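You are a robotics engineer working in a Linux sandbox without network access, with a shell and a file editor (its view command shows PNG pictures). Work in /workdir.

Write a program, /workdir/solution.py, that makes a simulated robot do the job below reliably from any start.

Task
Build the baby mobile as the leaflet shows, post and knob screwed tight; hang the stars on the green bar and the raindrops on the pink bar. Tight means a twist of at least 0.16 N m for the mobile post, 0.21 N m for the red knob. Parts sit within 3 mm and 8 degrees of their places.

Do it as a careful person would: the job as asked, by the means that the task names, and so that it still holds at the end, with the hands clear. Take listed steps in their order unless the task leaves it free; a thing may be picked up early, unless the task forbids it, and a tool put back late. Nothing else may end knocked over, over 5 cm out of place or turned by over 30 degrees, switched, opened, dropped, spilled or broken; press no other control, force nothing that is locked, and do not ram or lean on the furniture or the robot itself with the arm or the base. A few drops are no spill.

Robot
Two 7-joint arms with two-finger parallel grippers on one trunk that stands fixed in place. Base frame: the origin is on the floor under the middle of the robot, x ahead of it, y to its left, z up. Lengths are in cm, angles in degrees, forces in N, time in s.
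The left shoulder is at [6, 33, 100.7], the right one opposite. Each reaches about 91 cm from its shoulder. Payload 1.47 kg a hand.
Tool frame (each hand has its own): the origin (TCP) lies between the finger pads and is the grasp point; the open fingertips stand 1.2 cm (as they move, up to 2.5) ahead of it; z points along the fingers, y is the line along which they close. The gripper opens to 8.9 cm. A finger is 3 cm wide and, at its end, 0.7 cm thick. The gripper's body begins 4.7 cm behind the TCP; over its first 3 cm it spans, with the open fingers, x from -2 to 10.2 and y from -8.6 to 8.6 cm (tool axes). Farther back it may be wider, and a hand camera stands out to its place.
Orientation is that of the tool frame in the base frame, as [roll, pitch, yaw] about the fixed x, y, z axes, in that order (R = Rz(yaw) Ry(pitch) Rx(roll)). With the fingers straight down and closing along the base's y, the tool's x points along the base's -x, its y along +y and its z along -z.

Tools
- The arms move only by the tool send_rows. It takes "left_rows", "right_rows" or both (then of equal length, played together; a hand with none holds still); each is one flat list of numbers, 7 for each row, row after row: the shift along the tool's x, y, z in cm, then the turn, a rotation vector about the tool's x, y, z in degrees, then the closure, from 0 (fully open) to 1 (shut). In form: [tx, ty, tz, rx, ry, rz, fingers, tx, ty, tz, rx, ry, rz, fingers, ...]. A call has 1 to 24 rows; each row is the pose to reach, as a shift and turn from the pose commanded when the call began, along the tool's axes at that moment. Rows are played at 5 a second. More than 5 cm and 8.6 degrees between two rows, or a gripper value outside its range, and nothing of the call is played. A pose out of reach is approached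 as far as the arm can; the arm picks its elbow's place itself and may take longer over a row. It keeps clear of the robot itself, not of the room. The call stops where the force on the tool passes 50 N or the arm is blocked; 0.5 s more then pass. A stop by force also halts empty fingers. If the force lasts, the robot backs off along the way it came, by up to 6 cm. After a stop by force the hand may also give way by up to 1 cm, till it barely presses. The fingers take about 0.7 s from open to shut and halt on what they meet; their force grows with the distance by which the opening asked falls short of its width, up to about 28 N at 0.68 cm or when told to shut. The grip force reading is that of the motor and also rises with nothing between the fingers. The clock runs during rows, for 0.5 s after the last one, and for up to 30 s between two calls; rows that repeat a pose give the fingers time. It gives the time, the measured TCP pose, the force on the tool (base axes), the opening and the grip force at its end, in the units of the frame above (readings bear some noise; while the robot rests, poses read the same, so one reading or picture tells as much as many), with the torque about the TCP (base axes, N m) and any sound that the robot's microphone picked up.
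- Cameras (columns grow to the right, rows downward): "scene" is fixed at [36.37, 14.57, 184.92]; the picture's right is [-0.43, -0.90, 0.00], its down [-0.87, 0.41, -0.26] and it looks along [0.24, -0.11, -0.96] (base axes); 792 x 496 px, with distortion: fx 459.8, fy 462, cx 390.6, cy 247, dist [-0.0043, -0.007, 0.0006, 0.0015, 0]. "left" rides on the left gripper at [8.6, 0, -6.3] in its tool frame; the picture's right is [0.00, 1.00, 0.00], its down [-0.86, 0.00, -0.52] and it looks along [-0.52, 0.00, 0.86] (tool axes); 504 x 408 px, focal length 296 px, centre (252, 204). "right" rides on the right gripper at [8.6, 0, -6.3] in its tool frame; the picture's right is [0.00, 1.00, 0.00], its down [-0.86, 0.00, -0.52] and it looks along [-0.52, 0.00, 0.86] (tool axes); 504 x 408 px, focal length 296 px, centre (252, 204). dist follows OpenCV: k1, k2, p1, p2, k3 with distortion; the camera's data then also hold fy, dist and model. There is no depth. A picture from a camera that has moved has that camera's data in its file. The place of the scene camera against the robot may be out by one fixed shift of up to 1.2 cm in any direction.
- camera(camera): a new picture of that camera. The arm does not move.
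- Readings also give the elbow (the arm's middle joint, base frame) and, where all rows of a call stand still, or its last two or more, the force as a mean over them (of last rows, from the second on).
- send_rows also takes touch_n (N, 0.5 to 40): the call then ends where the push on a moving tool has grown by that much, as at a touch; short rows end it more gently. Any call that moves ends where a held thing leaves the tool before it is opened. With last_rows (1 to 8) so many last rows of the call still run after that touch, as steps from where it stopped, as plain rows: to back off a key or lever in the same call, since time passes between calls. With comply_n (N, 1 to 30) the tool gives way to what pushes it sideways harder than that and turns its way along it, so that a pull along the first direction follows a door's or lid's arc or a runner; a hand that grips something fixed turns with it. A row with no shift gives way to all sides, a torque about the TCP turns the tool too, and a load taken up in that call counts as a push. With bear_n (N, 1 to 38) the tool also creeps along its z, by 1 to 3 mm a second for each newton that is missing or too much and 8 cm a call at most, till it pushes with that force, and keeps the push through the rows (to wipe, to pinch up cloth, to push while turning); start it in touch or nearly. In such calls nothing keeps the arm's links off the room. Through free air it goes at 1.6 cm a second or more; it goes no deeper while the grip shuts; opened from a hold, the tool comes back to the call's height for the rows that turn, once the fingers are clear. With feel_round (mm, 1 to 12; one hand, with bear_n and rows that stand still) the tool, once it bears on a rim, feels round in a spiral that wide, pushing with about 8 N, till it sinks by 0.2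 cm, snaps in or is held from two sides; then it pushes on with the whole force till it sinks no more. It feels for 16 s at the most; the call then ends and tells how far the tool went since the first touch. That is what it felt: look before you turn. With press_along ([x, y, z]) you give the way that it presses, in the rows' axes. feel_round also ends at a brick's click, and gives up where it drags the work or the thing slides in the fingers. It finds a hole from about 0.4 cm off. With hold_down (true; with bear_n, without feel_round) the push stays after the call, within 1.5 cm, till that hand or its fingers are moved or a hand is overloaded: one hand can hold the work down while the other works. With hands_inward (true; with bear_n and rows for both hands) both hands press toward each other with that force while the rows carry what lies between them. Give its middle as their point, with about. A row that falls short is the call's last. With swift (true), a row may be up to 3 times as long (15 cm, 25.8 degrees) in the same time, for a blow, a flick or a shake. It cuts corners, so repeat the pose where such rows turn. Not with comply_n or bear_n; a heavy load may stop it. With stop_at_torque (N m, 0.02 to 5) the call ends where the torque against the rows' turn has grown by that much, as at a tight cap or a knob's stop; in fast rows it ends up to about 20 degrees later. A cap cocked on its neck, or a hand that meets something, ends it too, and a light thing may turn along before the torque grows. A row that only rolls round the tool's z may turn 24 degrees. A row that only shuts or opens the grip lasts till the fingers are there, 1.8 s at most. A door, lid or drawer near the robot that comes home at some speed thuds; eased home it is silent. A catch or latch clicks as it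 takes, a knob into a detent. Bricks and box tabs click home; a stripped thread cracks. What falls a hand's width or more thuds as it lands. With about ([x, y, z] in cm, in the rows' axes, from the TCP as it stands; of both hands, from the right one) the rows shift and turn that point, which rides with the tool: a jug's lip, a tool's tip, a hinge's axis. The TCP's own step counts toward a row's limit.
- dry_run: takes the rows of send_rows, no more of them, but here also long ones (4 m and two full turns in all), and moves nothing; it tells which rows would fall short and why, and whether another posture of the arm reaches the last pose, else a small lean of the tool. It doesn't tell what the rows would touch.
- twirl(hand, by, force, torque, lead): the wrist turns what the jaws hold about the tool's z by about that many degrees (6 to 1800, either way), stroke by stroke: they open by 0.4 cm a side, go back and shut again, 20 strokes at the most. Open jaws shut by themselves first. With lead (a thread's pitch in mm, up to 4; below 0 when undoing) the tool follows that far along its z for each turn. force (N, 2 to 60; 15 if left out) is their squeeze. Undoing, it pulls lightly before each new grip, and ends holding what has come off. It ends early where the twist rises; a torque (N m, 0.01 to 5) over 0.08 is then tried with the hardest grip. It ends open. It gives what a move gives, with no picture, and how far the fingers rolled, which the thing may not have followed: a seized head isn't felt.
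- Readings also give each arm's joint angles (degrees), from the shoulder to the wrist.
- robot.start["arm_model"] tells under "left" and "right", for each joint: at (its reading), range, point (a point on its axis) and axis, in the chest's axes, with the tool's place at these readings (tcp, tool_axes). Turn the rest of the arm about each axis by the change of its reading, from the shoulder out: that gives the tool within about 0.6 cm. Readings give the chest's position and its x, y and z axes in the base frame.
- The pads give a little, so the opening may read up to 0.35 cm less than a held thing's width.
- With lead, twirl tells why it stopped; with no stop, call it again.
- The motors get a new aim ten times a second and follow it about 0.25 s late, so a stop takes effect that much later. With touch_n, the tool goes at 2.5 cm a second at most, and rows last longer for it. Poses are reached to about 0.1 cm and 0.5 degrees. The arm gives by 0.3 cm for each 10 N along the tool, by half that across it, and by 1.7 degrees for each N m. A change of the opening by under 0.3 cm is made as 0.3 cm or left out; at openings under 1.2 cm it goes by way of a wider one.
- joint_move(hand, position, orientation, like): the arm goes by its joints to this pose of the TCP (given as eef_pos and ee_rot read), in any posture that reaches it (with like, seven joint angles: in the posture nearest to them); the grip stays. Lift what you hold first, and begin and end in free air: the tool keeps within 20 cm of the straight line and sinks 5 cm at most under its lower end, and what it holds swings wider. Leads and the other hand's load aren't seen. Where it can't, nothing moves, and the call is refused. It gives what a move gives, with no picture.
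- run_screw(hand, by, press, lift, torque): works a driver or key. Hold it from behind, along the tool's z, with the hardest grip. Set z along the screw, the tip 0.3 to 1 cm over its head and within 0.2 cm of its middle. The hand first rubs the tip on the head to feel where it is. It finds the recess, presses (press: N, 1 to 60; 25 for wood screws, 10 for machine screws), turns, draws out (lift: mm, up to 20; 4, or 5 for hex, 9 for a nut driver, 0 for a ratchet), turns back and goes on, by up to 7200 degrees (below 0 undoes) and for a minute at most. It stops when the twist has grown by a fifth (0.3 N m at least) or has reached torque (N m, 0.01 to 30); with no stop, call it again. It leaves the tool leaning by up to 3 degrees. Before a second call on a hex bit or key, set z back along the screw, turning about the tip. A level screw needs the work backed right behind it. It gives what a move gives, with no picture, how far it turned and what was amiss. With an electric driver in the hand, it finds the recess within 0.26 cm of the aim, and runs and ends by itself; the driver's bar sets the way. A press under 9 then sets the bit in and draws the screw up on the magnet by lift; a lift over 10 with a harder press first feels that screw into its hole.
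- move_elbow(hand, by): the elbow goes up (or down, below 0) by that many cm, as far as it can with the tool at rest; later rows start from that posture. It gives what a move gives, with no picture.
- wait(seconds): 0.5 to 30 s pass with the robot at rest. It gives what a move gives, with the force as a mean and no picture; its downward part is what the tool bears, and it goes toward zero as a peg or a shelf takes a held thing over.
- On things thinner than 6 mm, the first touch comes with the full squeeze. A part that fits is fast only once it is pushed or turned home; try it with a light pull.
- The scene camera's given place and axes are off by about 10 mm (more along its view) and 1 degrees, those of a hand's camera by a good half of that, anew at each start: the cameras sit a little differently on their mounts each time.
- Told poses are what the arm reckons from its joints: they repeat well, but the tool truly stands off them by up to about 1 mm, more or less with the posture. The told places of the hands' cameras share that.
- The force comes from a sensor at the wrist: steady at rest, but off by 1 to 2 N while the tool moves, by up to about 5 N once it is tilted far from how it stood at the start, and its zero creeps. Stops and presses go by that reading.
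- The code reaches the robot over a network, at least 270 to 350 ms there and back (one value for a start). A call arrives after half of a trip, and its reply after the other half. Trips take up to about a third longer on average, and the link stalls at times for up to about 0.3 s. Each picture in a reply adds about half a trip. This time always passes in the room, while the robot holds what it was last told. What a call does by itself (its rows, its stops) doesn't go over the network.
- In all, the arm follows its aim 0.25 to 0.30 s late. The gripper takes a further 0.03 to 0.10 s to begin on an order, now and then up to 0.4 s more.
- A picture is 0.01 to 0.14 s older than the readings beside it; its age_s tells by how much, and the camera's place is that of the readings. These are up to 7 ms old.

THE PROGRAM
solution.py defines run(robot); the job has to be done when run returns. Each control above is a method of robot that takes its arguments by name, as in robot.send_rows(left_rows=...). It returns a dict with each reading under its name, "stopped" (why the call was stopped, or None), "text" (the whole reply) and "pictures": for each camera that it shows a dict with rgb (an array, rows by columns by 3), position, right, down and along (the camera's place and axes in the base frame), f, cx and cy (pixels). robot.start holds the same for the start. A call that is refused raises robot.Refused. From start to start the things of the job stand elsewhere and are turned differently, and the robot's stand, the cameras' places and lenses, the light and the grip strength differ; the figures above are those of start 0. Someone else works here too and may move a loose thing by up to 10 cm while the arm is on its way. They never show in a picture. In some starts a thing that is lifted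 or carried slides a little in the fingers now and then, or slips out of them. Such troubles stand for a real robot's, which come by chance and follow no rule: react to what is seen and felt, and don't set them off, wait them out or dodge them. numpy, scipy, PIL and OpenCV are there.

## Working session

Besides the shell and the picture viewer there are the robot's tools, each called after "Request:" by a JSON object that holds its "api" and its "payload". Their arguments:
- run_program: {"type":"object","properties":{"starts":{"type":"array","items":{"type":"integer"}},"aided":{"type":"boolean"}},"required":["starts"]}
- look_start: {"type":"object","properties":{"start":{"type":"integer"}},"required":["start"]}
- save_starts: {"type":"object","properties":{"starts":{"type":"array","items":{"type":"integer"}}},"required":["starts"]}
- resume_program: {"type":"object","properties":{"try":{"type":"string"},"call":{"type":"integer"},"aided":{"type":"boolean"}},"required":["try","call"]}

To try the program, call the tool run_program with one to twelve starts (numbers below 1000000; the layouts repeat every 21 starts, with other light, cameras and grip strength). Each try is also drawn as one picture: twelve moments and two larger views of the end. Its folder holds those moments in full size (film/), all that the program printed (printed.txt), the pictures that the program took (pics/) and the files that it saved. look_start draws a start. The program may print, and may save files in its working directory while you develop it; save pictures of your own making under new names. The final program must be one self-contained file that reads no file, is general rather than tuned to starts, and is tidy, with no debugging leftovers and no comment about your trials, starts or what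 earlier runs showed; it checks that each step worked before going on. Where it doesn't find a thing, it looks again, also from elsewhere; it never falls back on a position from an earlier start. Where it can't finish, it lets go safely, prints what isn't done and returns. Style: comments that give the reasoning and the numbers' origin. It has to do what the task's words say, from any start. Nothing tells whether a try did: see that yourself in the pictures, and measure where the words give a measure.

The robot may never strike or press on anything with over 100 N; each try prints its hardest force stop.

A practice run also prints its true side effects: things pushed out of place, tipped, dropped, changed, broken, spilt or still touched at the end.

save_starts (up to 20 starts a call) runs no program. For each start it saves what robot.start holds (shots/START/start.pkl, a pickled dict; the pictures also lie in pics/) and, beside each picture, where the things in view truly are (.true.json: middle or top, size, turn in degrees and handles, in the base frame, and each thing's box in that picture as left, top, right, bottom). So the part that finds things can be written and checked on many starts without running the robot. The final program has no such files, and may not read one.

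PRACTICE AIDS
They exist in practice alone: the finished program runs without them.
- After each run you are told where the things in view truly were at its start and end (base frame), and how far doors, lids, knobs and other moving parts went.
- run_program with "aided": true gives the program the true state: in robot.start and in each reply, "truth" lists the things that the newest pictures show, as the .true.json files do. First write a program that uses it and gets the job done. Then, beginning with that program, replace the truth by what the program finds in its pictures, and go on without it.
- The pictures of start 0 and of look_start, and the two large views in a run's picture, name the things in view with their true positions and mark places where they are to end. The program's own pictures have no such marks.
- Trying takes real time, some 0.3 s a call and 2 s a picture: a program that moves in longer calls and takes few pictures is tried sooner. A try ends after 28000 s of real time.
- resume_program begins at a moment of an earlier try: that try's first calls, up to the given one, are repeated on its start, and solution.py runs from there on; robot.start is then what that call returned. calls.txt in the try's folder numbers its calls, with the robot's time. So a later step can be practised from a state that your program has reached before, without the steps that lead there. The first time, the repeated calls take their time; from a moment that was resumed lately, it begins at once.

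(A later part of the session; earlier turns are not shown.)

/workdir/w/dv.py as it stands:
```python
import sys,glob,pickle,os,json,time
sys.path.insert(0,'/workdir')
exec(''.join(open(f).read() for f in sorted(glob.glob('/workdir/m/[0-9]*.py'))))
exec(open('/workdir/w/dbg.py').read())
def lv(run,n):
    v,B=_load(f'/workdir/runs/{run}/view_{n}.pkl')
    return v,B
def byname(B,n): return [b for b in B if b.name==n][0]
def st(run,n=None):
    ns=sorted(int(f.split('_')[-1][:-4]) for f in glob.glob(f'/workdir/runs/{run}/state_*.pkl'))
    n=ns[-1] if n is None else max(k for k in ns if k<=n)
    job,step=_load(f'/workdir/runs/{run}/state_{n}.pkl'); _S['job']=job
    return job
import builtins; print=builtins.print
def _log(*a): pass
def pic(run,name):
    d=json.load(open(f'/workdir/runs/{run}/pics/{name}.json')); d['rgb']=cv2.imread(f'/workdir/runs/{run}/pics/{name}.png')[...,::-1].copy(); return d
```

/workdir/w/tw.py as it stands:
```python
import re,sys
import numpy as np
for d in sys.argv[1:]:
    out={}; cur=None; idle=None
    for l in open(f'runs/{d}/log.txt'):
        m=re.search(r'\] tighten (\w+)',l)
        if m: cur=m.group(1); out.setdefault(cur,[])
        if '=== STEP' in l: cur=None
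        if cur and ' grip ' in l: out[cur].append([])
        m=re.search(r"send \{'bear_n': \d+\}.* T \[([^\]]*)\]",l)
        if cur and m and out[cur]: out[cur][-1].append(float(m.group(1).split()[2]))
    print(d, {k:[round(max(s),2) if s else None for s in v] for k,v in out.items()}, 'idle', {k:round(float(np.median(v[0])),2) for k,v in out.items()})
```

Request:
{"api": "run_program", "payload": {"starts": [201,202,203,204,205,206,207,208,209,210,211,212], "aided": true}}

```text
start 201: the program ran to its end; ended at 1791 s after 1004 calls; force stops 0; side effects: none; picture: runs/053_start201/film.png
truly, at the start (base frame, cm): mobile foot middle [79.6, 1.6, 75.9], turned 10.0 degrees; mobile drum middle [72.9, 25.8, 75.5], turned -157.0 degrees; green cross bar middle [59.0, 26.0, 74.8], turned -90.0 degrees; pink cross bar middle [65.2, 26.0, 74.8], turned -90.0 degrees; wooden star middle [63.1, -17.3, 74.8], turned -84.0 degrees; wooden star middle [76.6, -27.7, 74.8], turned -98.0 degrees; wooden raindrop middle [63.1, -27.7, 74.8], turned -95.0 degrees; wooden raindrop middle [75.6, -17.5, 74.8], turned -81.0 degrees; mobile post middle [56.4, 7.0, 75.6], turned -73.0 degrees; red knob middle [71.5, 35.5, 75.4], turned -136.0 degrees
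truly, at the end (base frame, cm): mobile foot middle [65.5, 14.2, 75.9], turned -110.0 degrees; mobile drum middle [65.5, 14.2, 94.9], turned 42.0 degrees; green cross bar middle [65.5, 14.2, 97.2], turned 170.0 degrees; pink cross bar middle [65.5, 14.2, 97.2], turned -101.0 degrees; wooden star middle [54.6, 16.2, 93.9], turned -100.0 degrees; wooden star middle [76.6, 12.4, 93.9], turned 80.0 degrees; wooden raindrop middle [67.7, 25.3, 93.4], turned 168.0 degrees; wooden raindrop middle [63.4, 3.0, 93.4], turned -10.0 degrees; mobile post middle [65.5, 14.2, 87.8], turned 37.0 degrees; red knob middle [65.5, 14.2, 99.4], turned 73.0 degrees
solution.py:2467: UserWarning: Gimbal lock detected. Setting third angle to zero since it is not possible to uniquely determine all angles.
  if after: after(self, r, *a, **k)

start 202: the program ran to its end; ended at 1779 s after 1029 calls; force stops 0; side effects: none; picture: runs/053_start202/film.png
truly, at the start (base frame, cm): mobile foot middle [63.3, -14.4, 75.9], turned 73.0 degrees; mobile drum middle [72.0, 17.5, 75.5], turned -160.0 degrees; green cross bar middle [53.6, 12.9, 74.8], turned -85.0 degrees; pink cross bar middle [62.9, 12.1, 74.8], turned -83.0 degrees; wooden star middle [58.5, -31.9, 74.8], turned -60.0 degrees; wooden star middle [71.6, -42.5, 74.8], turned -115.0 degrees; wooden raindrop middle [57.0, -47.5, 74.8], turned -100.0 degrees; wooden raindrop middle [71.9, -30.3, 74.8], turned -111.0 degrees; mobile post middle [86.9, -13.7, 75.6], turned -153.0 degrees; red knob middle [82.7, -1.8, 75.4], turned -42.0 degrees
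truly, at the end (base frame, cm): mobile foot middle [56.6, -2.6, 75.9], turned -72.0 degrees; mobile drum middle [56.6, -2.5, 94.9], turned 15.0 degrees; green cross bar middle [56.6, -2.6, 97.2], turned -149.0 degrees; pink cross bar middle [56.6, -2.6, 97.2], turned 121.0 degrees; wooden star middle [66.2, 3.1, 93.9], turned 121.0 degrees; wooden star middle [46.8, -8.3, 93.9], turned -60.0 degrees; wooden raindrop middle [51.0, 7.0, 93.4], turned -150.0 degrees; wooden raindrop middle [62.4, -12.2, 93.4], turned 30.0 degrees; mobile post middle [56.6, -2.6, 87.8], turned -151.0 degrees; red knob middle [56.6, -2.6, 99.4], turned -109.0 degrees

start 203: the program ran to its end; ended at 2055 s after 1145 calls; force stops 0; side effects: none; picture: runs/053_start203/film.png
truly, at the start (base frame, cm): mobile foot middle [66.3, -8.8, 75.9], turned -73.0 degrees; mobile drum middle [84.1, -18.5, 75.5], turned 48.0 degrees; green cross bar middle [57.0, 22.0, 74.8], turned -89.0 degrees; pink cross bar middle [80.7, 5.7, 74.8], turned -8.0 degrees; wooden star middle [58.2, -28.3, 74.8], turned -83.0 degrees; wooden star middle [71.2, -40.5, 74.8], turned -95.0 degrees; wooden raindrop middle [59.8, -42.0, 74.8], turned -71.0 degrees; wooden raindrop middle [78.7, -28.6, 74.8], turned -113.0 degrees; mobile post middle [50.7, -12.8, 75.6], turned -98.0 degrees; red knob middle [71.9, 20.1, 75.4], turned 97.0 degrees
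truly, at the end (base frame, cm): mobile foot middle [56.8, -2.7, 75.9], turned 135.0 degrees; mobile drum middle [56.8, -2.8, 94.9], turned -35.0 degrees; green cross bar middle [56.8, -2.8, 97.2], turned -179.0 degrees; pink cross bar middle [56.8, -2.8, 97.2], turned 90.0 degrees; wooden star middle [68.5, -2.5, 93.9], turned 91.0 degrees; wooden star middle [46.0, -3.0, 93.9], turned -89.0 degrees; wooden raindrop middle [56.7, 8.4, 93.4], turned -180.0 degrees; wooden raindrop middle [56.9, -13.9, 93.4], turned -1.0 degrees; mobile post middle [56.8, -2.7, 87.8], turned 7.0 degrees; red knob middle [56.8, -2.7, 99.4], turned -64.0 degrees
solution.py:2467: UserWarning: Gimbal lock detected. Setting third angle to zero since it is not possible to uniquely determine all angles.
  if after: after(self, r, *a, **k)

start 204: the program ran to its end; ended at 1683 s after 902 calls; force stops 0; side effects: none; picture: runs/053_start204/film.png
truly, at the start (base frame, cm): mobile foot middle [68.9, 4.7, 75.9], turned -166.0 degrees; mobile drum middle [85.0, -1.2, 75.5], turned -41.0 degrees; green cross bar middle [53.6, 30.7, 74.8], turned -81.0 degrees; pink cross bar middle [77.1, 16.7, 74.8], turned 0.0 degrees; wooden star middle [58.9, -10.1, 74.8], turned -90.0 degrees; wooden star middle [80.3, -25.4, 74.8], turned -108.0 degrees; wooden raindrop middle [55.5, -18.5, 74.8], turned -75.0 degrees; wooden raindrop middle [71.4, -13.7, 74.8], turned -71.0 degrees; mobile post middle [78.9, 30.9, 75.6], turned 46.0 degrees; red knob middle [50.3, 4.6, 75.4], turned 79.0 degrees
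truly, at the end (base frame, cm): mobile foot middle [61.9, 5.7, 75.9], turned -148.0 degrees; mobile drum middle [61.9, 5.6, 94.9], turned -72.0 degrees; green cross bar middle [61.9, 5.6, 97.2], turned -6.0 degrees; pink cross bar middle [61.9, 5.6, 97.2], turned 83.0 degrees; wooden star middle [73.0, 4.4, 93.9], turned 84.0 degrees; wooden star middle [50.7, 6.8, 94.0], turned -96.0 degrees; wooden raindrop middle [63.3, 16.8, 93.4], turned 174.0 degrees; wooden raindrop middle [60.5, -5.5, 93.4], turned -7.0 degrees; mobile post middle [61.9, 5.7, 87.8], turned -150.0 degrees; red knob middle [61.9, 5.7, 99.4], turned 34.0 degrees

start 205: the program ran to its end; ended at 2699 s after 1377 calls; force stops 0; side effects: none; picture: runs/053_start205/film.png
truly, at the start (base frame, cm): mobile foot middle [67.2, 1.5, 75.9], turned -100.0 degrees; mobile drum middle [77.8, 16.1, 75.5], turned -112.0 degrees; green cross bar middle [52.9, 33.4, 74.8], turned -86.0 degrees; pink cross bar middle [59.4, 29.7, 74.8], turned -94.0 degrees; wooden star middle [55.2, -14.5, 74.8], turned -92.0 degrees; wooden star middle [77.9, -22.9, 74.8], turned -124.0 degrees; wooden raindrop middle [59.2, -27.0, 74.8], turned -113.0 degrees; wooden raindrop middle [75.4, -11.9, 74.8], turned -79.0 degrees; mobile post middle [82.7, 28.5, 75.6], turned 156.0 degrees; red knob middle [71.5, 40.1, 75.4], turned 167.0 degrees
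truly, at the end (base frame, cm): mobile foot middle [59.7, 2.7, 75.9], turned -76.0 degrees; mobile drum middle [59.7, 2.7, 94.9], turned -141.0 degrees; green cross bar middle [59.7, 2.7, 97.2], turned 180.0 degrees; pink cross bar middle [59.7, 2.7, 97.2], turned 89.0 degrees; wooden star middle [71.1, 2.6, 93.9], turned 90.0 degrees; wooden star middle [48.4, 2.7, 93.9], turned -91.0 degrees; wooden raindrop middle [59.9, 13.8, 93.4], turned -1.0 degrees; wooden raindrop middle [59.5, -8.5, 93.4], turned -1.0 degrees; mobile post middle [59.7, 2.7, 87.8], turned 112.0 degrees; red knob middle [59.7, 2.7, 99.4], turned 162.0 degrees

start 206: the program ran to its end; ended at 2261 s after 1203 calls; force stops 0; side effects: none; picture: runs/053_start206/film.png
truly, at the start (base frame, cm): mobile foot middle [61.4, 5.4, 75.9], turned 139.0 degrees; mobile drum middle [67.3, 29.1, 75.5], turned 143.0 degrees; green cross bar middle [53.0, 33.4, 74.8], turned -87.0 degrees; pink cross bar middle [58.7, 34.2, 74.8], turned -95.0 degrees; wooden star middle [59.3, -11.0, 74.8], turned -80.0 degrees; wooden star middle [77.2, -26.5, 74.8], turned -109.0 degrees; wooden raindrop middle [63.0, -26.8, 74.8], turned -130.0 degrees; wooden raindrop middle [70.7, -13.8, 74.8], turned -87.0 degrees; mobile post middle [79.8, -7.7, 75.6], turned -106.0 degrees; red knob middle [81.4, 32.0, 75.4], turned 67.0 degrees
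truly, at the end (base frame, cm): mobile foot middle [61.6, 4.7, 75.9], turned -15.0 degrees; mobile drum middle [61.6, 4.7, 94.9], turned -47.0 degrees; green cross bar middle [61.5, 4.7, 97.2], turned -178.0 degrees; pink cross bar middle [61.5, 4.7, 97.2], turned -90.0 degrees; wooden star middle [72.8, 5.1, 93.9], turned 92.0 degrees; wooden star middle [50.6, 4.5, 93.9], turned -88.0 degrees; wooden raindrop middle [61.5, 16.1, 93.4], turned -180.0 degrees; wooden raindrop middle [61.5, -6.6, 93.4], turned 0.0 degrees; mobile post middle [61.6, 4.7, 87.8], turned -4.0 degrees; red knob middle [61.6, 4.7, 99.4], turned -117.0 degrees

start 207: the program ran to its end; ended at 1867 s after 987 calls; force stops 0; side effects: none; picture: runs/053_start207/film.png
truly, at the start (base frame, cm): mobile foot middle [63.8, 2.1, 75.9], turned -5.0 degrees; mobile drum middle [68.1, 32.7, 75.5], turned 36.0 degrees; green cross bar middle [51.6, 25.4, 74.8], turned 90.0 degrees; pink cross bar middle [58.4, 31.3, 74.8], turned -99.0 degrees; wooden star middle [54.5, -14.0, 74.8], turned -80.0 degrees; wooden star middle [78.7, -23.3, 74.8], turned -127.0 degrees; wooden raindrop middle [58.6, -22.5, 74.8], turned -84.0 degrees; wooden raindrop middle [74.8, -10.8, 74.8], turned -86.0 degrees; mobile post middle [88.4, 8.8, 75.6], turned -64.0 degrees; red knob middle [76.5, 17.7, 75.4], turned 135.0 degrees
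truly, at the end (base frame, cm): mobile foot middle [61.2, 3.3, 75.9], turned 146.0 degrees; mobile drum middle [61.3, 3.3, 94.9], turned 149.0 degrees; green cross bar middle [61.3, 3.3, 97.2], turned -36.0 degrees; pink cross bar middle [61.3, 3.3, 97.2], turned -126.0 degrees; wooden star middle [52.3, 9.8, 93.9], turned -126.0 degrees; wooden star middle [70.3, -3.2, 93.9], turned 54.0 degrees; wooden raindrop middle [67.8, 12.3, 93.4], turned 144.0 degrees; wooden raindrop middle [54.6, -5.7, 93.4], turned -36.0 degrees; mobile post middle [61.2, 3.3, 87.8], turned -55.0 degrees; red knob middle [61.2, 3.3, 99.4], turned -29.0 degrees

start 208: the program ran to its end; ended at 1694 s after 951 calls; force stops 0; side effects: none; picture: runs/053_start208/film.png
truly, at the start (base frame, cm): mobile foot middle [69.0, 0.5, 75.9], turned 179.0 degrees; mobile drum middle [73.9, 31.2, 75.5], turned 25.0 degrees; green cross bar middle [54.0, 31.0, 74.8], turned -90.0 degrees; pink cross bar middle [59.8, 38.0, 74.8], turned 87.0 degrees; wooden star middle [58.1, -12.3, 74.8], turned -84.0 degrees; wooden star middle [71.6, -22.7, 74.8], turned -98.0 degrees; wooden raindrop middle [58.1, -22.7, 74.8], turned -95.0 degrees; wooden raindrop middle [70.6, -12.5, 74.8], turned -81.0 degrees; mobile post middle [53.2, 4.4, 75.6], turned -133.0 degrees; red knob middle [83.3, 10.8, 75.4], turned 24.0 degrees
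truly, at the end (base frame, cm): mobile foot middle [62.2, 5.2, 75.9], turned 49.0 degrees; mobile drum middle [62.2, 5.2, 94.9], turned -148.0 degrees; green cross bar middle [62.2, 5.3, 97.2], turned 12.0 degrees; pink cross bar middle [62.2, 5.3, 97.2], turned -78.0 degrees; wooden star middle [51.4, 3.1, 93.9], turned -78.0 degrees; wooden star middle [73.2, 7.7, 93.9], turned 102.0 degrees; wooden raindrop middle [59.8, 16.3, 93.4], turned -168.0 degrees; wooden raindrop middle [64.6, -5.7, 93.4], turned 12.0 degrees; mobile post middle [62.2, 5.2, 87.8], turned 29.0 degrees; red knob middle [62.2, 5.2, 99.4], turned -146.0 degrees

start 209: the program ran to its end; ended at 1603 s after 906 calls; force stops 0; side effects: none; picture: runs/053_start209/film.png
truly, at the start (base frame, cm): mobile foot middle [67.3, -0.8, 75.9], turned -72.0 degrees; mobile drum middle [82.4, 13.1, 75.5], turned -160.0 degrees; green cross bar middle [54.0, 26.0, 74.8], turned -90.0 degrees; pink cross bar middle [61.8, 33.8, 74.8], turned 83.0 degrees; wooden star middle [58.1, -17.3, 74.8], turned -84.0 degrees; wooden star middle [71.6, -27.7, 74.8], turned -98.0 degrees; wooden raindrop middle [58.1, -27.7, 74.8], turned -95.0 degrees; wooden raindrop middle [70.6, -17.5, 74.8], turned -81.0 degrees; mobile post middle [51.2, 7.7, 75.6], turned 96.0 degrees; red knob middle [72.6, 24.2, 75.4], turned 80.0 degrees
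truly, at the end (base frame, cm): mobile foot middle [61.6, 6.8, 75.9], turned 106.0 degrees; mobile drum middle [61.6, 6.8, 94.9], turned 73.0 degrees; green cross bar middle [61.6, 6.8, 97.2], turned 168.0 degrees; pink cross bar middle [61.6, 6.7, 97.2], turned 77.0 degrees; wooden star middle [50.6, 9.1, 93.9], turned -102.0 degrees; wooden star middle [72.7, 4.5, 93.9], turned 78.0 degrees; wooden raindrop middle [64.0, 17.4, 93.4], turned 167.0 degrees; wooden raindrop middle [59.2, -4.2, 93.4], turned -13.0 degrees; mobile post middle [61.6, 6.8, 87.8], turned -14.0 degrees; red knob middle [61.6, 6.8, 99.4], turned -31.0 degrees

start 210: the program ran to its end; ended at 1598 s after 920 calls; force stops 0; side effects: none; picture: runs/053_start210/film.png
truly, at the start (base frame, cm): mobile foot middle [58.6, 2.3, 75.9], turned 176.0 degrees; mobile drum middle [71.7, 17.8, 75.5], turned -98.0 degrees; green cross bar middle [54.0, 29.3, 74.8], turned -88.0 degrees; pink cross bar middle [60.5, 26.8, 74.8], turned 86.0 degrees; wooden star middle [58.9, -13.0, 74.8], turned -85.0 degrees; wooden star middle [76.2, -25.4, 74.8], turned -123.0 degrees; wooden raindrop middle [59.2, -24.9, 74.8], turned -118.0 degrees; wooden raindrop middle [79.2, -13.8, 74.8], turned -83.0 degrees; mobile post middle [69.1, 28.0, 76.1], turned 175.0 degrees; red knob middle [73.4, 2.8, 75.4], turned 120.0 degrees
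truly, at the end (base frame, cm): mobile foot middle [58.5, 2.0, 75.9], turned 26.0 degrees; mobile drum middle [58.6, 2.1, 94.9], turned 76.0 degrees; green cross bar middle [58.6, 2.1, 97.2], turned 170.0 degrees; pink cross bar middle [58.6, 2.1, 97.2], turned 80.0 degrees; wooden star middle [69.6, 0.1, 93.9], turned 80.0 degrees; wooden star middle [47.5, 4.1, 93.9], turned -100.0 degrees; wooden raindrop middle [60.5, 13.1, 93.4], turned 170.0 degrees; wooden raindrop middle [56.6, -8.9, 93.4], turned -11.0 degrees; mobile post middle [58.5, 2.0, 87.8], turned -14.0 degrees; red knob middle [58.5, 2.0, 99.4], turned -17.0 degrees

start 211: the program ran to its end; ended at 1495 s after 879 calls; force stops 0; side effects: none; picture: runs/053_start211/film.png
truly, at the start (base frame, cm): mobile foot middle [59.3, 4.0, 75.9], turned 12.0 degrees; mobile drum middle [71.2, 40.8, 75.5], turned -175.0 degrees; green cross bar middle [52.3, 29.5, 74.8], turned 79.0 degrees; pink cross bar middle [59.9, 33.7, 74.8], turned 90.0 degrees; wooden star middle [56.5, -15.1, 74.8], turned -95.0 degrees; wooden star middle [70.6, -22.1, 74.8], turned -86.0 degrees; wooden raindrop middle [59.2, -27.3, 74.8], turned -70.0 degrees; wooden raindrop middle [69.0, -12.5, 74.8], turned -91.0 degrees; mobile post middle [78.3, 28.0, 75.6], turned 163.0 degrees; red knob middle [72.2, 17.9, 75.4], turned -134.0 degrees
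truly, at the end (base frame, cm): mobile foot middle [59.3, 3.5, 75.9], turned -176.0 degrees; mobile drum middle [59.3, 3.5, 94.9], turned -34.0 degrees; green cross bar middle [59.4, 3.5, 97.2], turned 171.0 degrees; pink cross bar middle [59.3, 3.5, 97.2], turned 81.0 degrees; wooden star middle [48.5, 5.2, 93.9], turned -98.0 degrees; wooden star middle [70.5, 1.9, 93.9], turned 82.0 degrees; wooden raindrop middle [61.2, 14.7, 93.4], turned 171.0 degrees; wooden raindrop middle [57.6, -7.9, 93.4], turned -9.0 degrees; mobile post middle [59.3, 3.5, 87.8], turned -29.0 degrees; red knob middle [59.3, 3.5, 99.4], turned 122.0 degrees

start 212: the program ran to its end; ended at 1956 s after 1121 calls; force stops 0; side effects: none; picture: runs/053_start212/film.png
truly, at the start (base frame, cm): mobile foot middle [67.9, -6.7, 75.9], turned -178.0 degrees; mobile drum middle [85.4, 18.3, 75.5], turned -22.0 degrees; green cross bar middle [64.1, 29.7, 74.8], turned 94.0 degrees; pink cross bar middle [70.2, 21.0, 74.8], turned -90.0 degrees; wooden star middle [68.1, -22.3, 74.8], turned -84.0 degrees; wooden star middle [81.6, -32.7, 74.8], turned -98.0 degrees; wooden raindrop middle [68.1, -32.7, 74.8], turned -95.0 degrees; wooden raindrop middle [80.6, -22.5, 74.8], turned -81.0 degrees; mobile post middle [60.9, 7.8, 75.2], turned 138.0 degrees; red knob middle [74.9, 31.2, 75.4], turned 174.0 degrees
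truly, at the end (base frame, cm): mobile foot middle [66.5, 20.3, 75.9], turned -25.0 degrees; mobile drum middle [66.5, 20.3, 94.9], turned 67.0 degrees; green cross bar middle [66.4, 20.2, 97.2], turned -1.0 degrees; pink cross bar middle [66.4, 20.2, 97.2], turned 88.0 degrees; wooden star middle [55.0, 20.5, 93.9], turned -91.0 degrees; wooden star middle [77.7, 20.0, 93.9], turned 89.0 degrees; wooden raindrop middle [66.8, 31.5, 93.4], turned 178.0 degrees; wooden raindrop middle [66.2, 9.2, 93.4], turned -1.0 degrees; mobile post middle [66.5, 20.3, 87.8], turned -15.0 degrees; red knob middle [66.5, 20.3, 99.4], turned 47.0 degrees
```

```bash
cd /workdir; for r in runs/053_*; do echo == $r; grep -E "TROUBLE|SOUND|REFUSED|Not done|Traceback" $r/log.txt | cut -c1-200; done; python w/tw.py $(ls runs | grep 053_); cat w/hs3.py
```

```text
== runs/053_start201
[387 727s] TROUBLE the green bar slipped out of the fingers < send < play < travel < go < bring < stack
[455 844s] TROUBLE the pink bar slipped out of the fingers < send < play < line < take < fetch < stack
[830 1473s] TROUBLE the right arm did not arrive: out of reach < play < line < let_go < release < hang
== runs/053_start202
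[685 1174s] TROUBLE the star slipped out of the fingers < send < play < travel < go < bring < hang
[974 1686s] TROUBLE the raindrop slipped out of the fingers < send < play < line < take < fetch < hang
== runs/053_start203
[156 347s] TROUBLE the drum slipped out of the fingers < send < play < travel < go < set_down < move_aside < clear_away < make_room
[892 1566s] TROUBLE the raindrop does not hang in its place < hang
[938 1670s] TROUBLE the right arm did not arrive: out of reach < play < line < settle < hang
== runs/053_start204
== runs/053_start205
[123 280s] TROUBLE the post slipped out of the fingers < send < play < travel < go < set_down < move_aside < fetch < start_post < screw
[178 385s] TROUBLE the left arm did not arrive: stopped in row 4 (left hand): the held thing left the tool; the commanded pose is now the measured one < play < line < take < fetch < start_post < screw
[231 493s] TROUBLE the post sits oddly in the fingers < bring < start_post < screw
[267 576s] TROUBLE the post is not where it was < tighten < screw
[1013 1903s] TROUBLE the raindrop slipped out of the fingers < send < play < travel < go < bring < hang
[1065 2024s] TROUBLE the raindrop is not where it was < sight < take < move_aside < clear_away < prepare < hang
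[1161 2225s] TROUBLE the raindrop is nowhere to be seen < find < locate_both < hang
[1269 2459s] TROUBLE the raindrop is nowhere to be seen < find < locate_both < hang
== runs/053_start206
[72 181s] TROUBLE the post slipped out of the fingers < send < play < travel < go < set_down < move_aside < fetch < start_post < screw
[125 291s] TROUBLE the post slipped out of the fingers < send < play < line < take < move_aside < fetch < start_post < screw
[374 716s] TROUBLE the drum slipped out of the fingers < send < play < travel < go < bring < stack
[502 966s] TROUBLE the pink bar slipped out of the fingers < send < play < travel < go < bring < stack
[966 1800s] TROUBLE the star slipped out of the fingers < send < play < line < take < fetch < hang
== runs/053_start207
[899 1690s]    SOUND ['heard: thud']
[899 1690s] TROUBLE the raindrop slipped out of the fingers < send < play < line < settle < hang
== runs/053_start208
[733 1299s] TROUBLE the star slipped out of the fingers < send < play < travel < go < bring < hang
== runs/053_start209
== runs/053_start210
[601 1032s] TROUBLE the fingers did not get the star < take < fetch < hang
== runs/053_start211
== runs/053_start212
[348 645s] TROUBLE the post catches on the post < lower < start_post < screw
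053_start201 {'post': [0.05, 0.04, 0.05, 0.05, 0.24], 'knob': [0.05, 0.04, 0.05, 0.05, 0.04, 0.05, 0.05, 0.04, 0.3]} idle {'post': 0.04, 'knob': 0.04}
053_start202 {'post': [0.02, 0.02, 0.02, 0.02, 0.22], 'knob': [0.01, 0.01, 0.01, 0.01, 0.0, 0.01, 0.01, 0.01, 0.25, 0.26]} idle {'post': 0.02, 'knob': 0.0}
053_start203 {'post': [0.05, 0.05, 0.04, 0.04, 0.24], 'knob': [0.04, 0.03, 0.04, 0.03, 0.04, 0.04, 0.04, 0.03, 0.3]} idle {'post': 0.04, 'knob': 0.04}
053_start204 {'post': [0.04, 0.03, 0.03, 0.03, 0.04, 0.22, 0.24], 'knob': [0.02, 0.01, 0.02, 0.02, 0.02, 0.02, 0.02, 0.02, 0.27, 0.28]} idle {'post': 0.03, 'knob': 0.01}
053_start205 {'post': [0.06, 0.06, 0.06, 0.06, 0.25], 'knob': [0.04, 0.05, 0.04, 0.04, 0.05, 0.05, 0.04, 0.05, 0.31]} idle {'post': 0.06, 'knob': 0.04}
053_start206 {'post': [0.06, 0.07, 0.07, 0.07, 0.24, 0.26, 0.21], 'knob': [0.06, 0.05, 0.06, 0.05, 0.06, 0.06, 0.06, 0.06, 0.31, 0.3, 0.32]} idle {'post': 0.05, 'knob': 0.06}
053_start207 {'post': [0.04, 0.03, 0.03, 0.04, 0.24], 'knob': [0.03, 0.03, 0.03, 0.03, 0.03, 0.03, 0.03, 0.03, 0.31]} idle {'post': 0.03, 'knob': 0.03}
053_start208 {'post': [0.04, 0.04, 0.05, 0.05, 0.24, 0.22, 0.24], 'knob': [0.04, 0.04, 0.03, 0.04, 0.04, 0.05, 0.04, 0.04, 0.3]} idle {'post': 0.04, 'knob': 0.03}
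053_start209 {'post': [0.06, 0.06, 0.06, 0.06, 0.25, 0.26], 'knob': [0.05, 0.05, 0.05, 0.04, 0.04, 0.03, 0.04, 0.04, 0.33]} idle {'post': 0.06, 'knob': 0.05}
053_start210 {'post': [0.04, 0.04, 0.04, 0.04, 0.22, 0.25], 'knob': [0.04, 0.04, 0.04, 0.04, 0.04, 0.04, 0.05, 0.05, 0.31]} idle {'post': 0.04, 'knob': 0.03}
053_start211 {'post': [0.04, 0.03, 0.04, 0.04, 0.23], 'knob': [0.02, 0.02, 0.02, 0.03, 0.03, 0.02, 0.02, 0.02, 0.29]} idle {'post': 0.03, 'knob': 0.02}
053_start212 {'post': [0.05, 0.05, 0.05, 0.05, 0.25], 'knob': [0.05, 0.04, 0.04, 0.05, 0.04, 0.05, 0.05, 0.05, 0.32]} idle {'post': 0.04, 'knob': 0.04}
exec(open('/workdir/w/dv.py').read())
import re
out=[]
for f in sorted(glob.glob('/workdir/runs/049_*/log.txt')):
    run=f.split('/')[-2]; L=open(f).read().split('\n')
    ns=sorted(int(g.split('_')[-1][:-5]) for g in glob.glob(f'/workdir/runs/{run}/truth_*.json'))
    for i,l in enumerate(L):
        m=re.search(r'^\[(\d+) .*misfit (star|raindrop) \[([^\]]*)\]',l)
        if not(m and 'mobile' in L[i-1] and 'mobile' in L[i-2]): continue
        n=int(m.group(1)); e=float(m.group(3).split()[2])
        T=json.load(open(f'/workdir/runs/{run}/truth_{n}.json'))
        ax=[t for t in T if any(k in t['name'] for k in('knob','drum','green','pink'))]
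        if not ax: continue
        ax=np.mean([t['centre'] for t in ax],0)
        v,B=lv(run,n); tool=place(v.tool)
        o=min([t for t in T if m.group(2) in t['name']],key=lambda t:norm(np.array(t['centre'])-tool))
        h=ns[ns.index(n)-1]
        T0=json.load(open(f'/workdir/runs/{run}/truth_{h}.json'))
        o0=min([t for t in T0 if m.group(2) in t['name']],key=lambda t:norm(np.array(t['centre'])-tool))
        r=level_distance(np.array(o['centre']),ax); r0=level_distance(np.array(o0['centre']),ax)
        v0,B0=lv(run,h); arm=v0.fingers[0].holder; part=arm.held
        pp=v0.tool@part.pose; cen=carry(pp,part.shape.centre[None])[0]
        outw=unit((cen-ax)*(X+Y))
        out.append((m.group(2),r-11.26,r0-11.26,level_distance(cen,ax)-11.26,e,v0.tool[:3,2]@outw,v0.tool[2,2],abs(v0.tool[:3,1]@outw)))
        print(run,n,m.group(2)[:4],arm.side[0],'after %.2f before %.2f believed %.2f misfit %.2f  z.out %.2f z.up %.2f y.out %.2f'%out[-1][1:], o0.get('tilt'), o.get('tilt'))
for k in('star','raindrop'):
    A=np.array([o[1:] for o in out if o[0]==k]); print(k,A.mean(0),A.std(0))
```

```bash
cd /workdir; sed -i 's/049_\*/053_*/' w/hs3.py; OMP_NUM_THREADS=1 python w/hs3.py; ls runs/053_start203 | grep -v -E "view_|truth_|state_"
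```

```text
053_start201 737 star r after 0.06 before 0.06 believed 0.01 misfit -0.03  z.out -0.97 z.up -0.22 y.out 0.00 0 3
053_start201 907 rain r after 0.11 before 0.11 believed 0.09 misfit 0.05  z.out -0.97 z.up -0.25 y.out 0.00 0 1
053_start201 1002 rain r after 0.14 before -0.04 believed -0.10 misfit 0.23  z.out -1.00 z.up -0.02 y.out 0.00 0 4
053_start202 741 star r after -0.03 before 0.02 believed -0.04 misfit -0.04  z.out -0.97 z.up 0.20 y.out 0.01 0 3
053_start202 831 star r after -0.04 before 0.04 believed 0.04 misfit -0.17  z.out -0.97 z.up 0.24 y.out 0.00 1 3
053_start202 902 rain r after -0.10 before -0.05 believed -0.04 misfit -0.20  z.out -0.97 z.up -0.25 y.out 0.00 0 3
053_start202 1026 rain r after -0.02 before 0.08 believed 0.06 misfit -0.13  z.out -0.97 z.up 0.22 y.out 0.01 5 3
053_start203 720 star r after -0.05 before 0.08 believed 0.04 misfit -0.19  z.out -1.00 z.up 0.00 y.out 0.01 1 0
053_start203 815 star r after -0.08 before 0.01 believed 0.00 misfit -0.16  z.out -1.00 z.up -0.00 y.out 0.00 1 2
053_start203 886 rain r after -0.31 before 0.00 believed -0.07 misfit -0.40  z.out -0.97 z.up -0.25 y.out 0.01 1 3
053_start203 1031 rain r after -0.11 before -0.01 believed -0.06 misfit -0.37  z.out -1.00 z.up -0.00 y.out 0.01 1 1
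053_start203 1143 rain r after -0.13 before -0.03 believed -0.06 misfit -0.16  z.out -1.00 z.up 0.00 y.out 0.00 1 2
053_start204 672 star r after -0.15 before 0.03 believed -0.03 misfit -0.19  z.out -0.97 z.up 0.22 y.out 0.01 0 4
053_start204 792 star r after 0.00 before 0.05 believed 0.01 misfit -0.09  z.out -0.97 z.up -0.23 y.out 0.01 1 4
053_start204 859 rain l after 0.00 before 0.00 believed 0.01 misfit -0.06  z.out -1.00 z.up -0.00 y.out 0.01 0 3
053_start204 900 rain r after -0.05 before -0.05 believed -0.10 misfit -0.01  z.out -1.00 z.up -0.00 y.out 0.00 1 3
053_start205 846 star r after 0.14 before 0.14 believed -0.01 misfit 0.07  z.out -0.97 z.up -0.22 y.out 0.00 3 2
053_start205 939 star r after 0.12 before 0.22 believed -0.01 misfit -0.14  z.out -0.98 z.up 0.21 y.out 0.01 1 2
053_start205 1062 rain r after -0.06 before -0.06 believed -0.19 misfit 0.03  z.out -1.00 z.up -0.00 y.out 0.00 0 2
053_start205 1372 rain r after -0.16 before 0.14 believed 0.16 misfit -0.10  z.out -0.01 z.up -0.00 y.out 1.00 2 4
053_start206 895 star r after 0.09 before -0.18 believed -0.10 misfit -0.04  z.out -0.71 z.up -0.61 y.out 0.00 1 2
053_start206 1017 star r after -0.03 before 0.07 believed 0.06 misfit -0.04  z.out -0.97 z.up -0.18 y.out 0.01 1 3
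053_start206 1109 rain r after 0.07 before 0.17 believed 0.14 misfit -0.07  z.out -1.00 z.up -0.00 y.out 0.00 1 2
053_start206 1201 rain r after 0.04 before 0.14 believed 0.13 misfit -0.06  z.out -1.00 z.up 0.00 y.out 0.00 2 1
053_start207 645 star r after -0.01 before 0.09 believed 0.06 misfit -0.10  z.out -1.00 z.up 0.00 y.out 0.01 1 1
053_start207 737 star r after -0.12 before 0.07 believed 0.06 misfit -0.36  z.out -0.97 z.up 0.26 y.out 0.00 0 2
053_start207 815 rain r after -0.08 before 0.14 believed 0.04 misfit -0.14  z.out -0.96 z.up -0.25 y.out 0.01 0 2
053_start207 985 rain r after -0.05 before 0.03 believed -0.03 misfit -0.14  z.out -0.97 z.up 0.25 y.out 0.00 1 2
053_start208 658 star r after 0.01 before 0.13 believed -0.01 misfit -0.05  z.out -1.00 z.up -0.03 y.out 0.00 1 2
053_start208 787 star r after 0.01 before -0.17 believed -0.18 misfit -0.14  z.out -1.00 z.up -0.00 y.out 0.01 2 2
053_start208 856 rain r after 0.10 before 0.10 believed 0.07 misfit -0.10  z.out -1.00 z.up 0.00 y.out 0.00 0 0
053_start208 948 rain r after -0.05 before -0.05 believed -0.10 misfit -0.05  z.out -1.00 z.up 0.00 y.out 0.00 0 2
053_start209 648 star r after 0.00 before 0.06 believed 0.04 misfit -0.18  z.out -1.00 z.up 0.00 y.out 0.01 1 2
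053_start209 740 star r after -0.04 before 0.14 believed -0.03 misfit -0.11  z.out -1.00 z.up 0.00 y.out 0.01 1 2
053_start209 809 rain r after -0.08 before 0.06 believed -0.02 misfit -0.13  z.out -0.97 z.up -0.25 y.out 0.01 0 2
053_start209 903 rain r after -0.03 before 0.09 believed 0.01 misfit 0.14  z.out -1.00 z.up 0.01 y.out 0.02 0 2
053_start210 651 star r after -0.16 before -0.00 believed -0.09 misfit -0.22  z.out -1.00 z.up 0.00 y.out 0.01 0 3
053_start210 741 star r after -0.13 before -0.03 believed -0.11 misfit -0.37  z.out -0.97 z.up 0.26 y.out 0.01 0 2
053_start210 815 rain r after -0.01 before -0.01 believed -0.10 misfit -0.20  z.out -1.00 z.up 0.00 y.out 0.01 1 1
053_start210 910 rain r after -0.11 before -0.19 believed -0.24 misfit -0.30  z.out -0.97 z.up 0.26 y.out 0.02 1 2
053_start211 615 star r after -0.18 before -0.05 believed -0.09 misfit -0.21  z.out -0.96 z.up -0.26 y.out 0.00 1 3
053_start211 710 star r after -0.01 before -0.06 believed -0.13 misfit -0.09  z.out -1.00 z.up 0.00 y.out 0.00 1 0
053_start211 780 rain r after 0.13 before 0.13 believed 0.08 misfit -0.06  z.out -1.00 z.up -0.00 y.out 0.00 1 1
053_start211 876 rain r after 0.27 before 0.09 believed 0.02 misfit -0.05  z.out -1.00 z.up 0.05 y.out 0.01 2 2
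053_start212 868 star r after 0.03 before 0.11 believed 0.12 misfit -0.10  z.out -1.00 z.up -0.01 y.out 0.01 3 2
053_start212 961 star r after -0.03 before 0.17 believed 0.10 misfit -0.28  z.out -0.97 z.up 0.26 y.out 0.01 1 3
053_start212 1026 rain r after 0.02 before 0.12 believed 0.08 misfit -0.21  z.out -1.00 z.up 0.00 y.out 0.00 0 2
053_start212 1119 rain r after -0.21 before -0.21 believed -0.22 misfit -0.22  z.out -0.96 z.up 0.25 y.out 0.02 1 1
star [-0.03  0.04 -0.01 -0.14 -0.97 -0.    0.01] [0.08 0.09 0.07 0.1  0.06 0.21 0.  ]
raindrop [-0.03  0.03 -0.02 -0.11 -0.95 -0.01  0.05] [0.12 0.1  0.11 0.14 0.19 0.15 0.19]
calls.txt
film
film.png
log.txt
pics
printed.txt
solution.py
```

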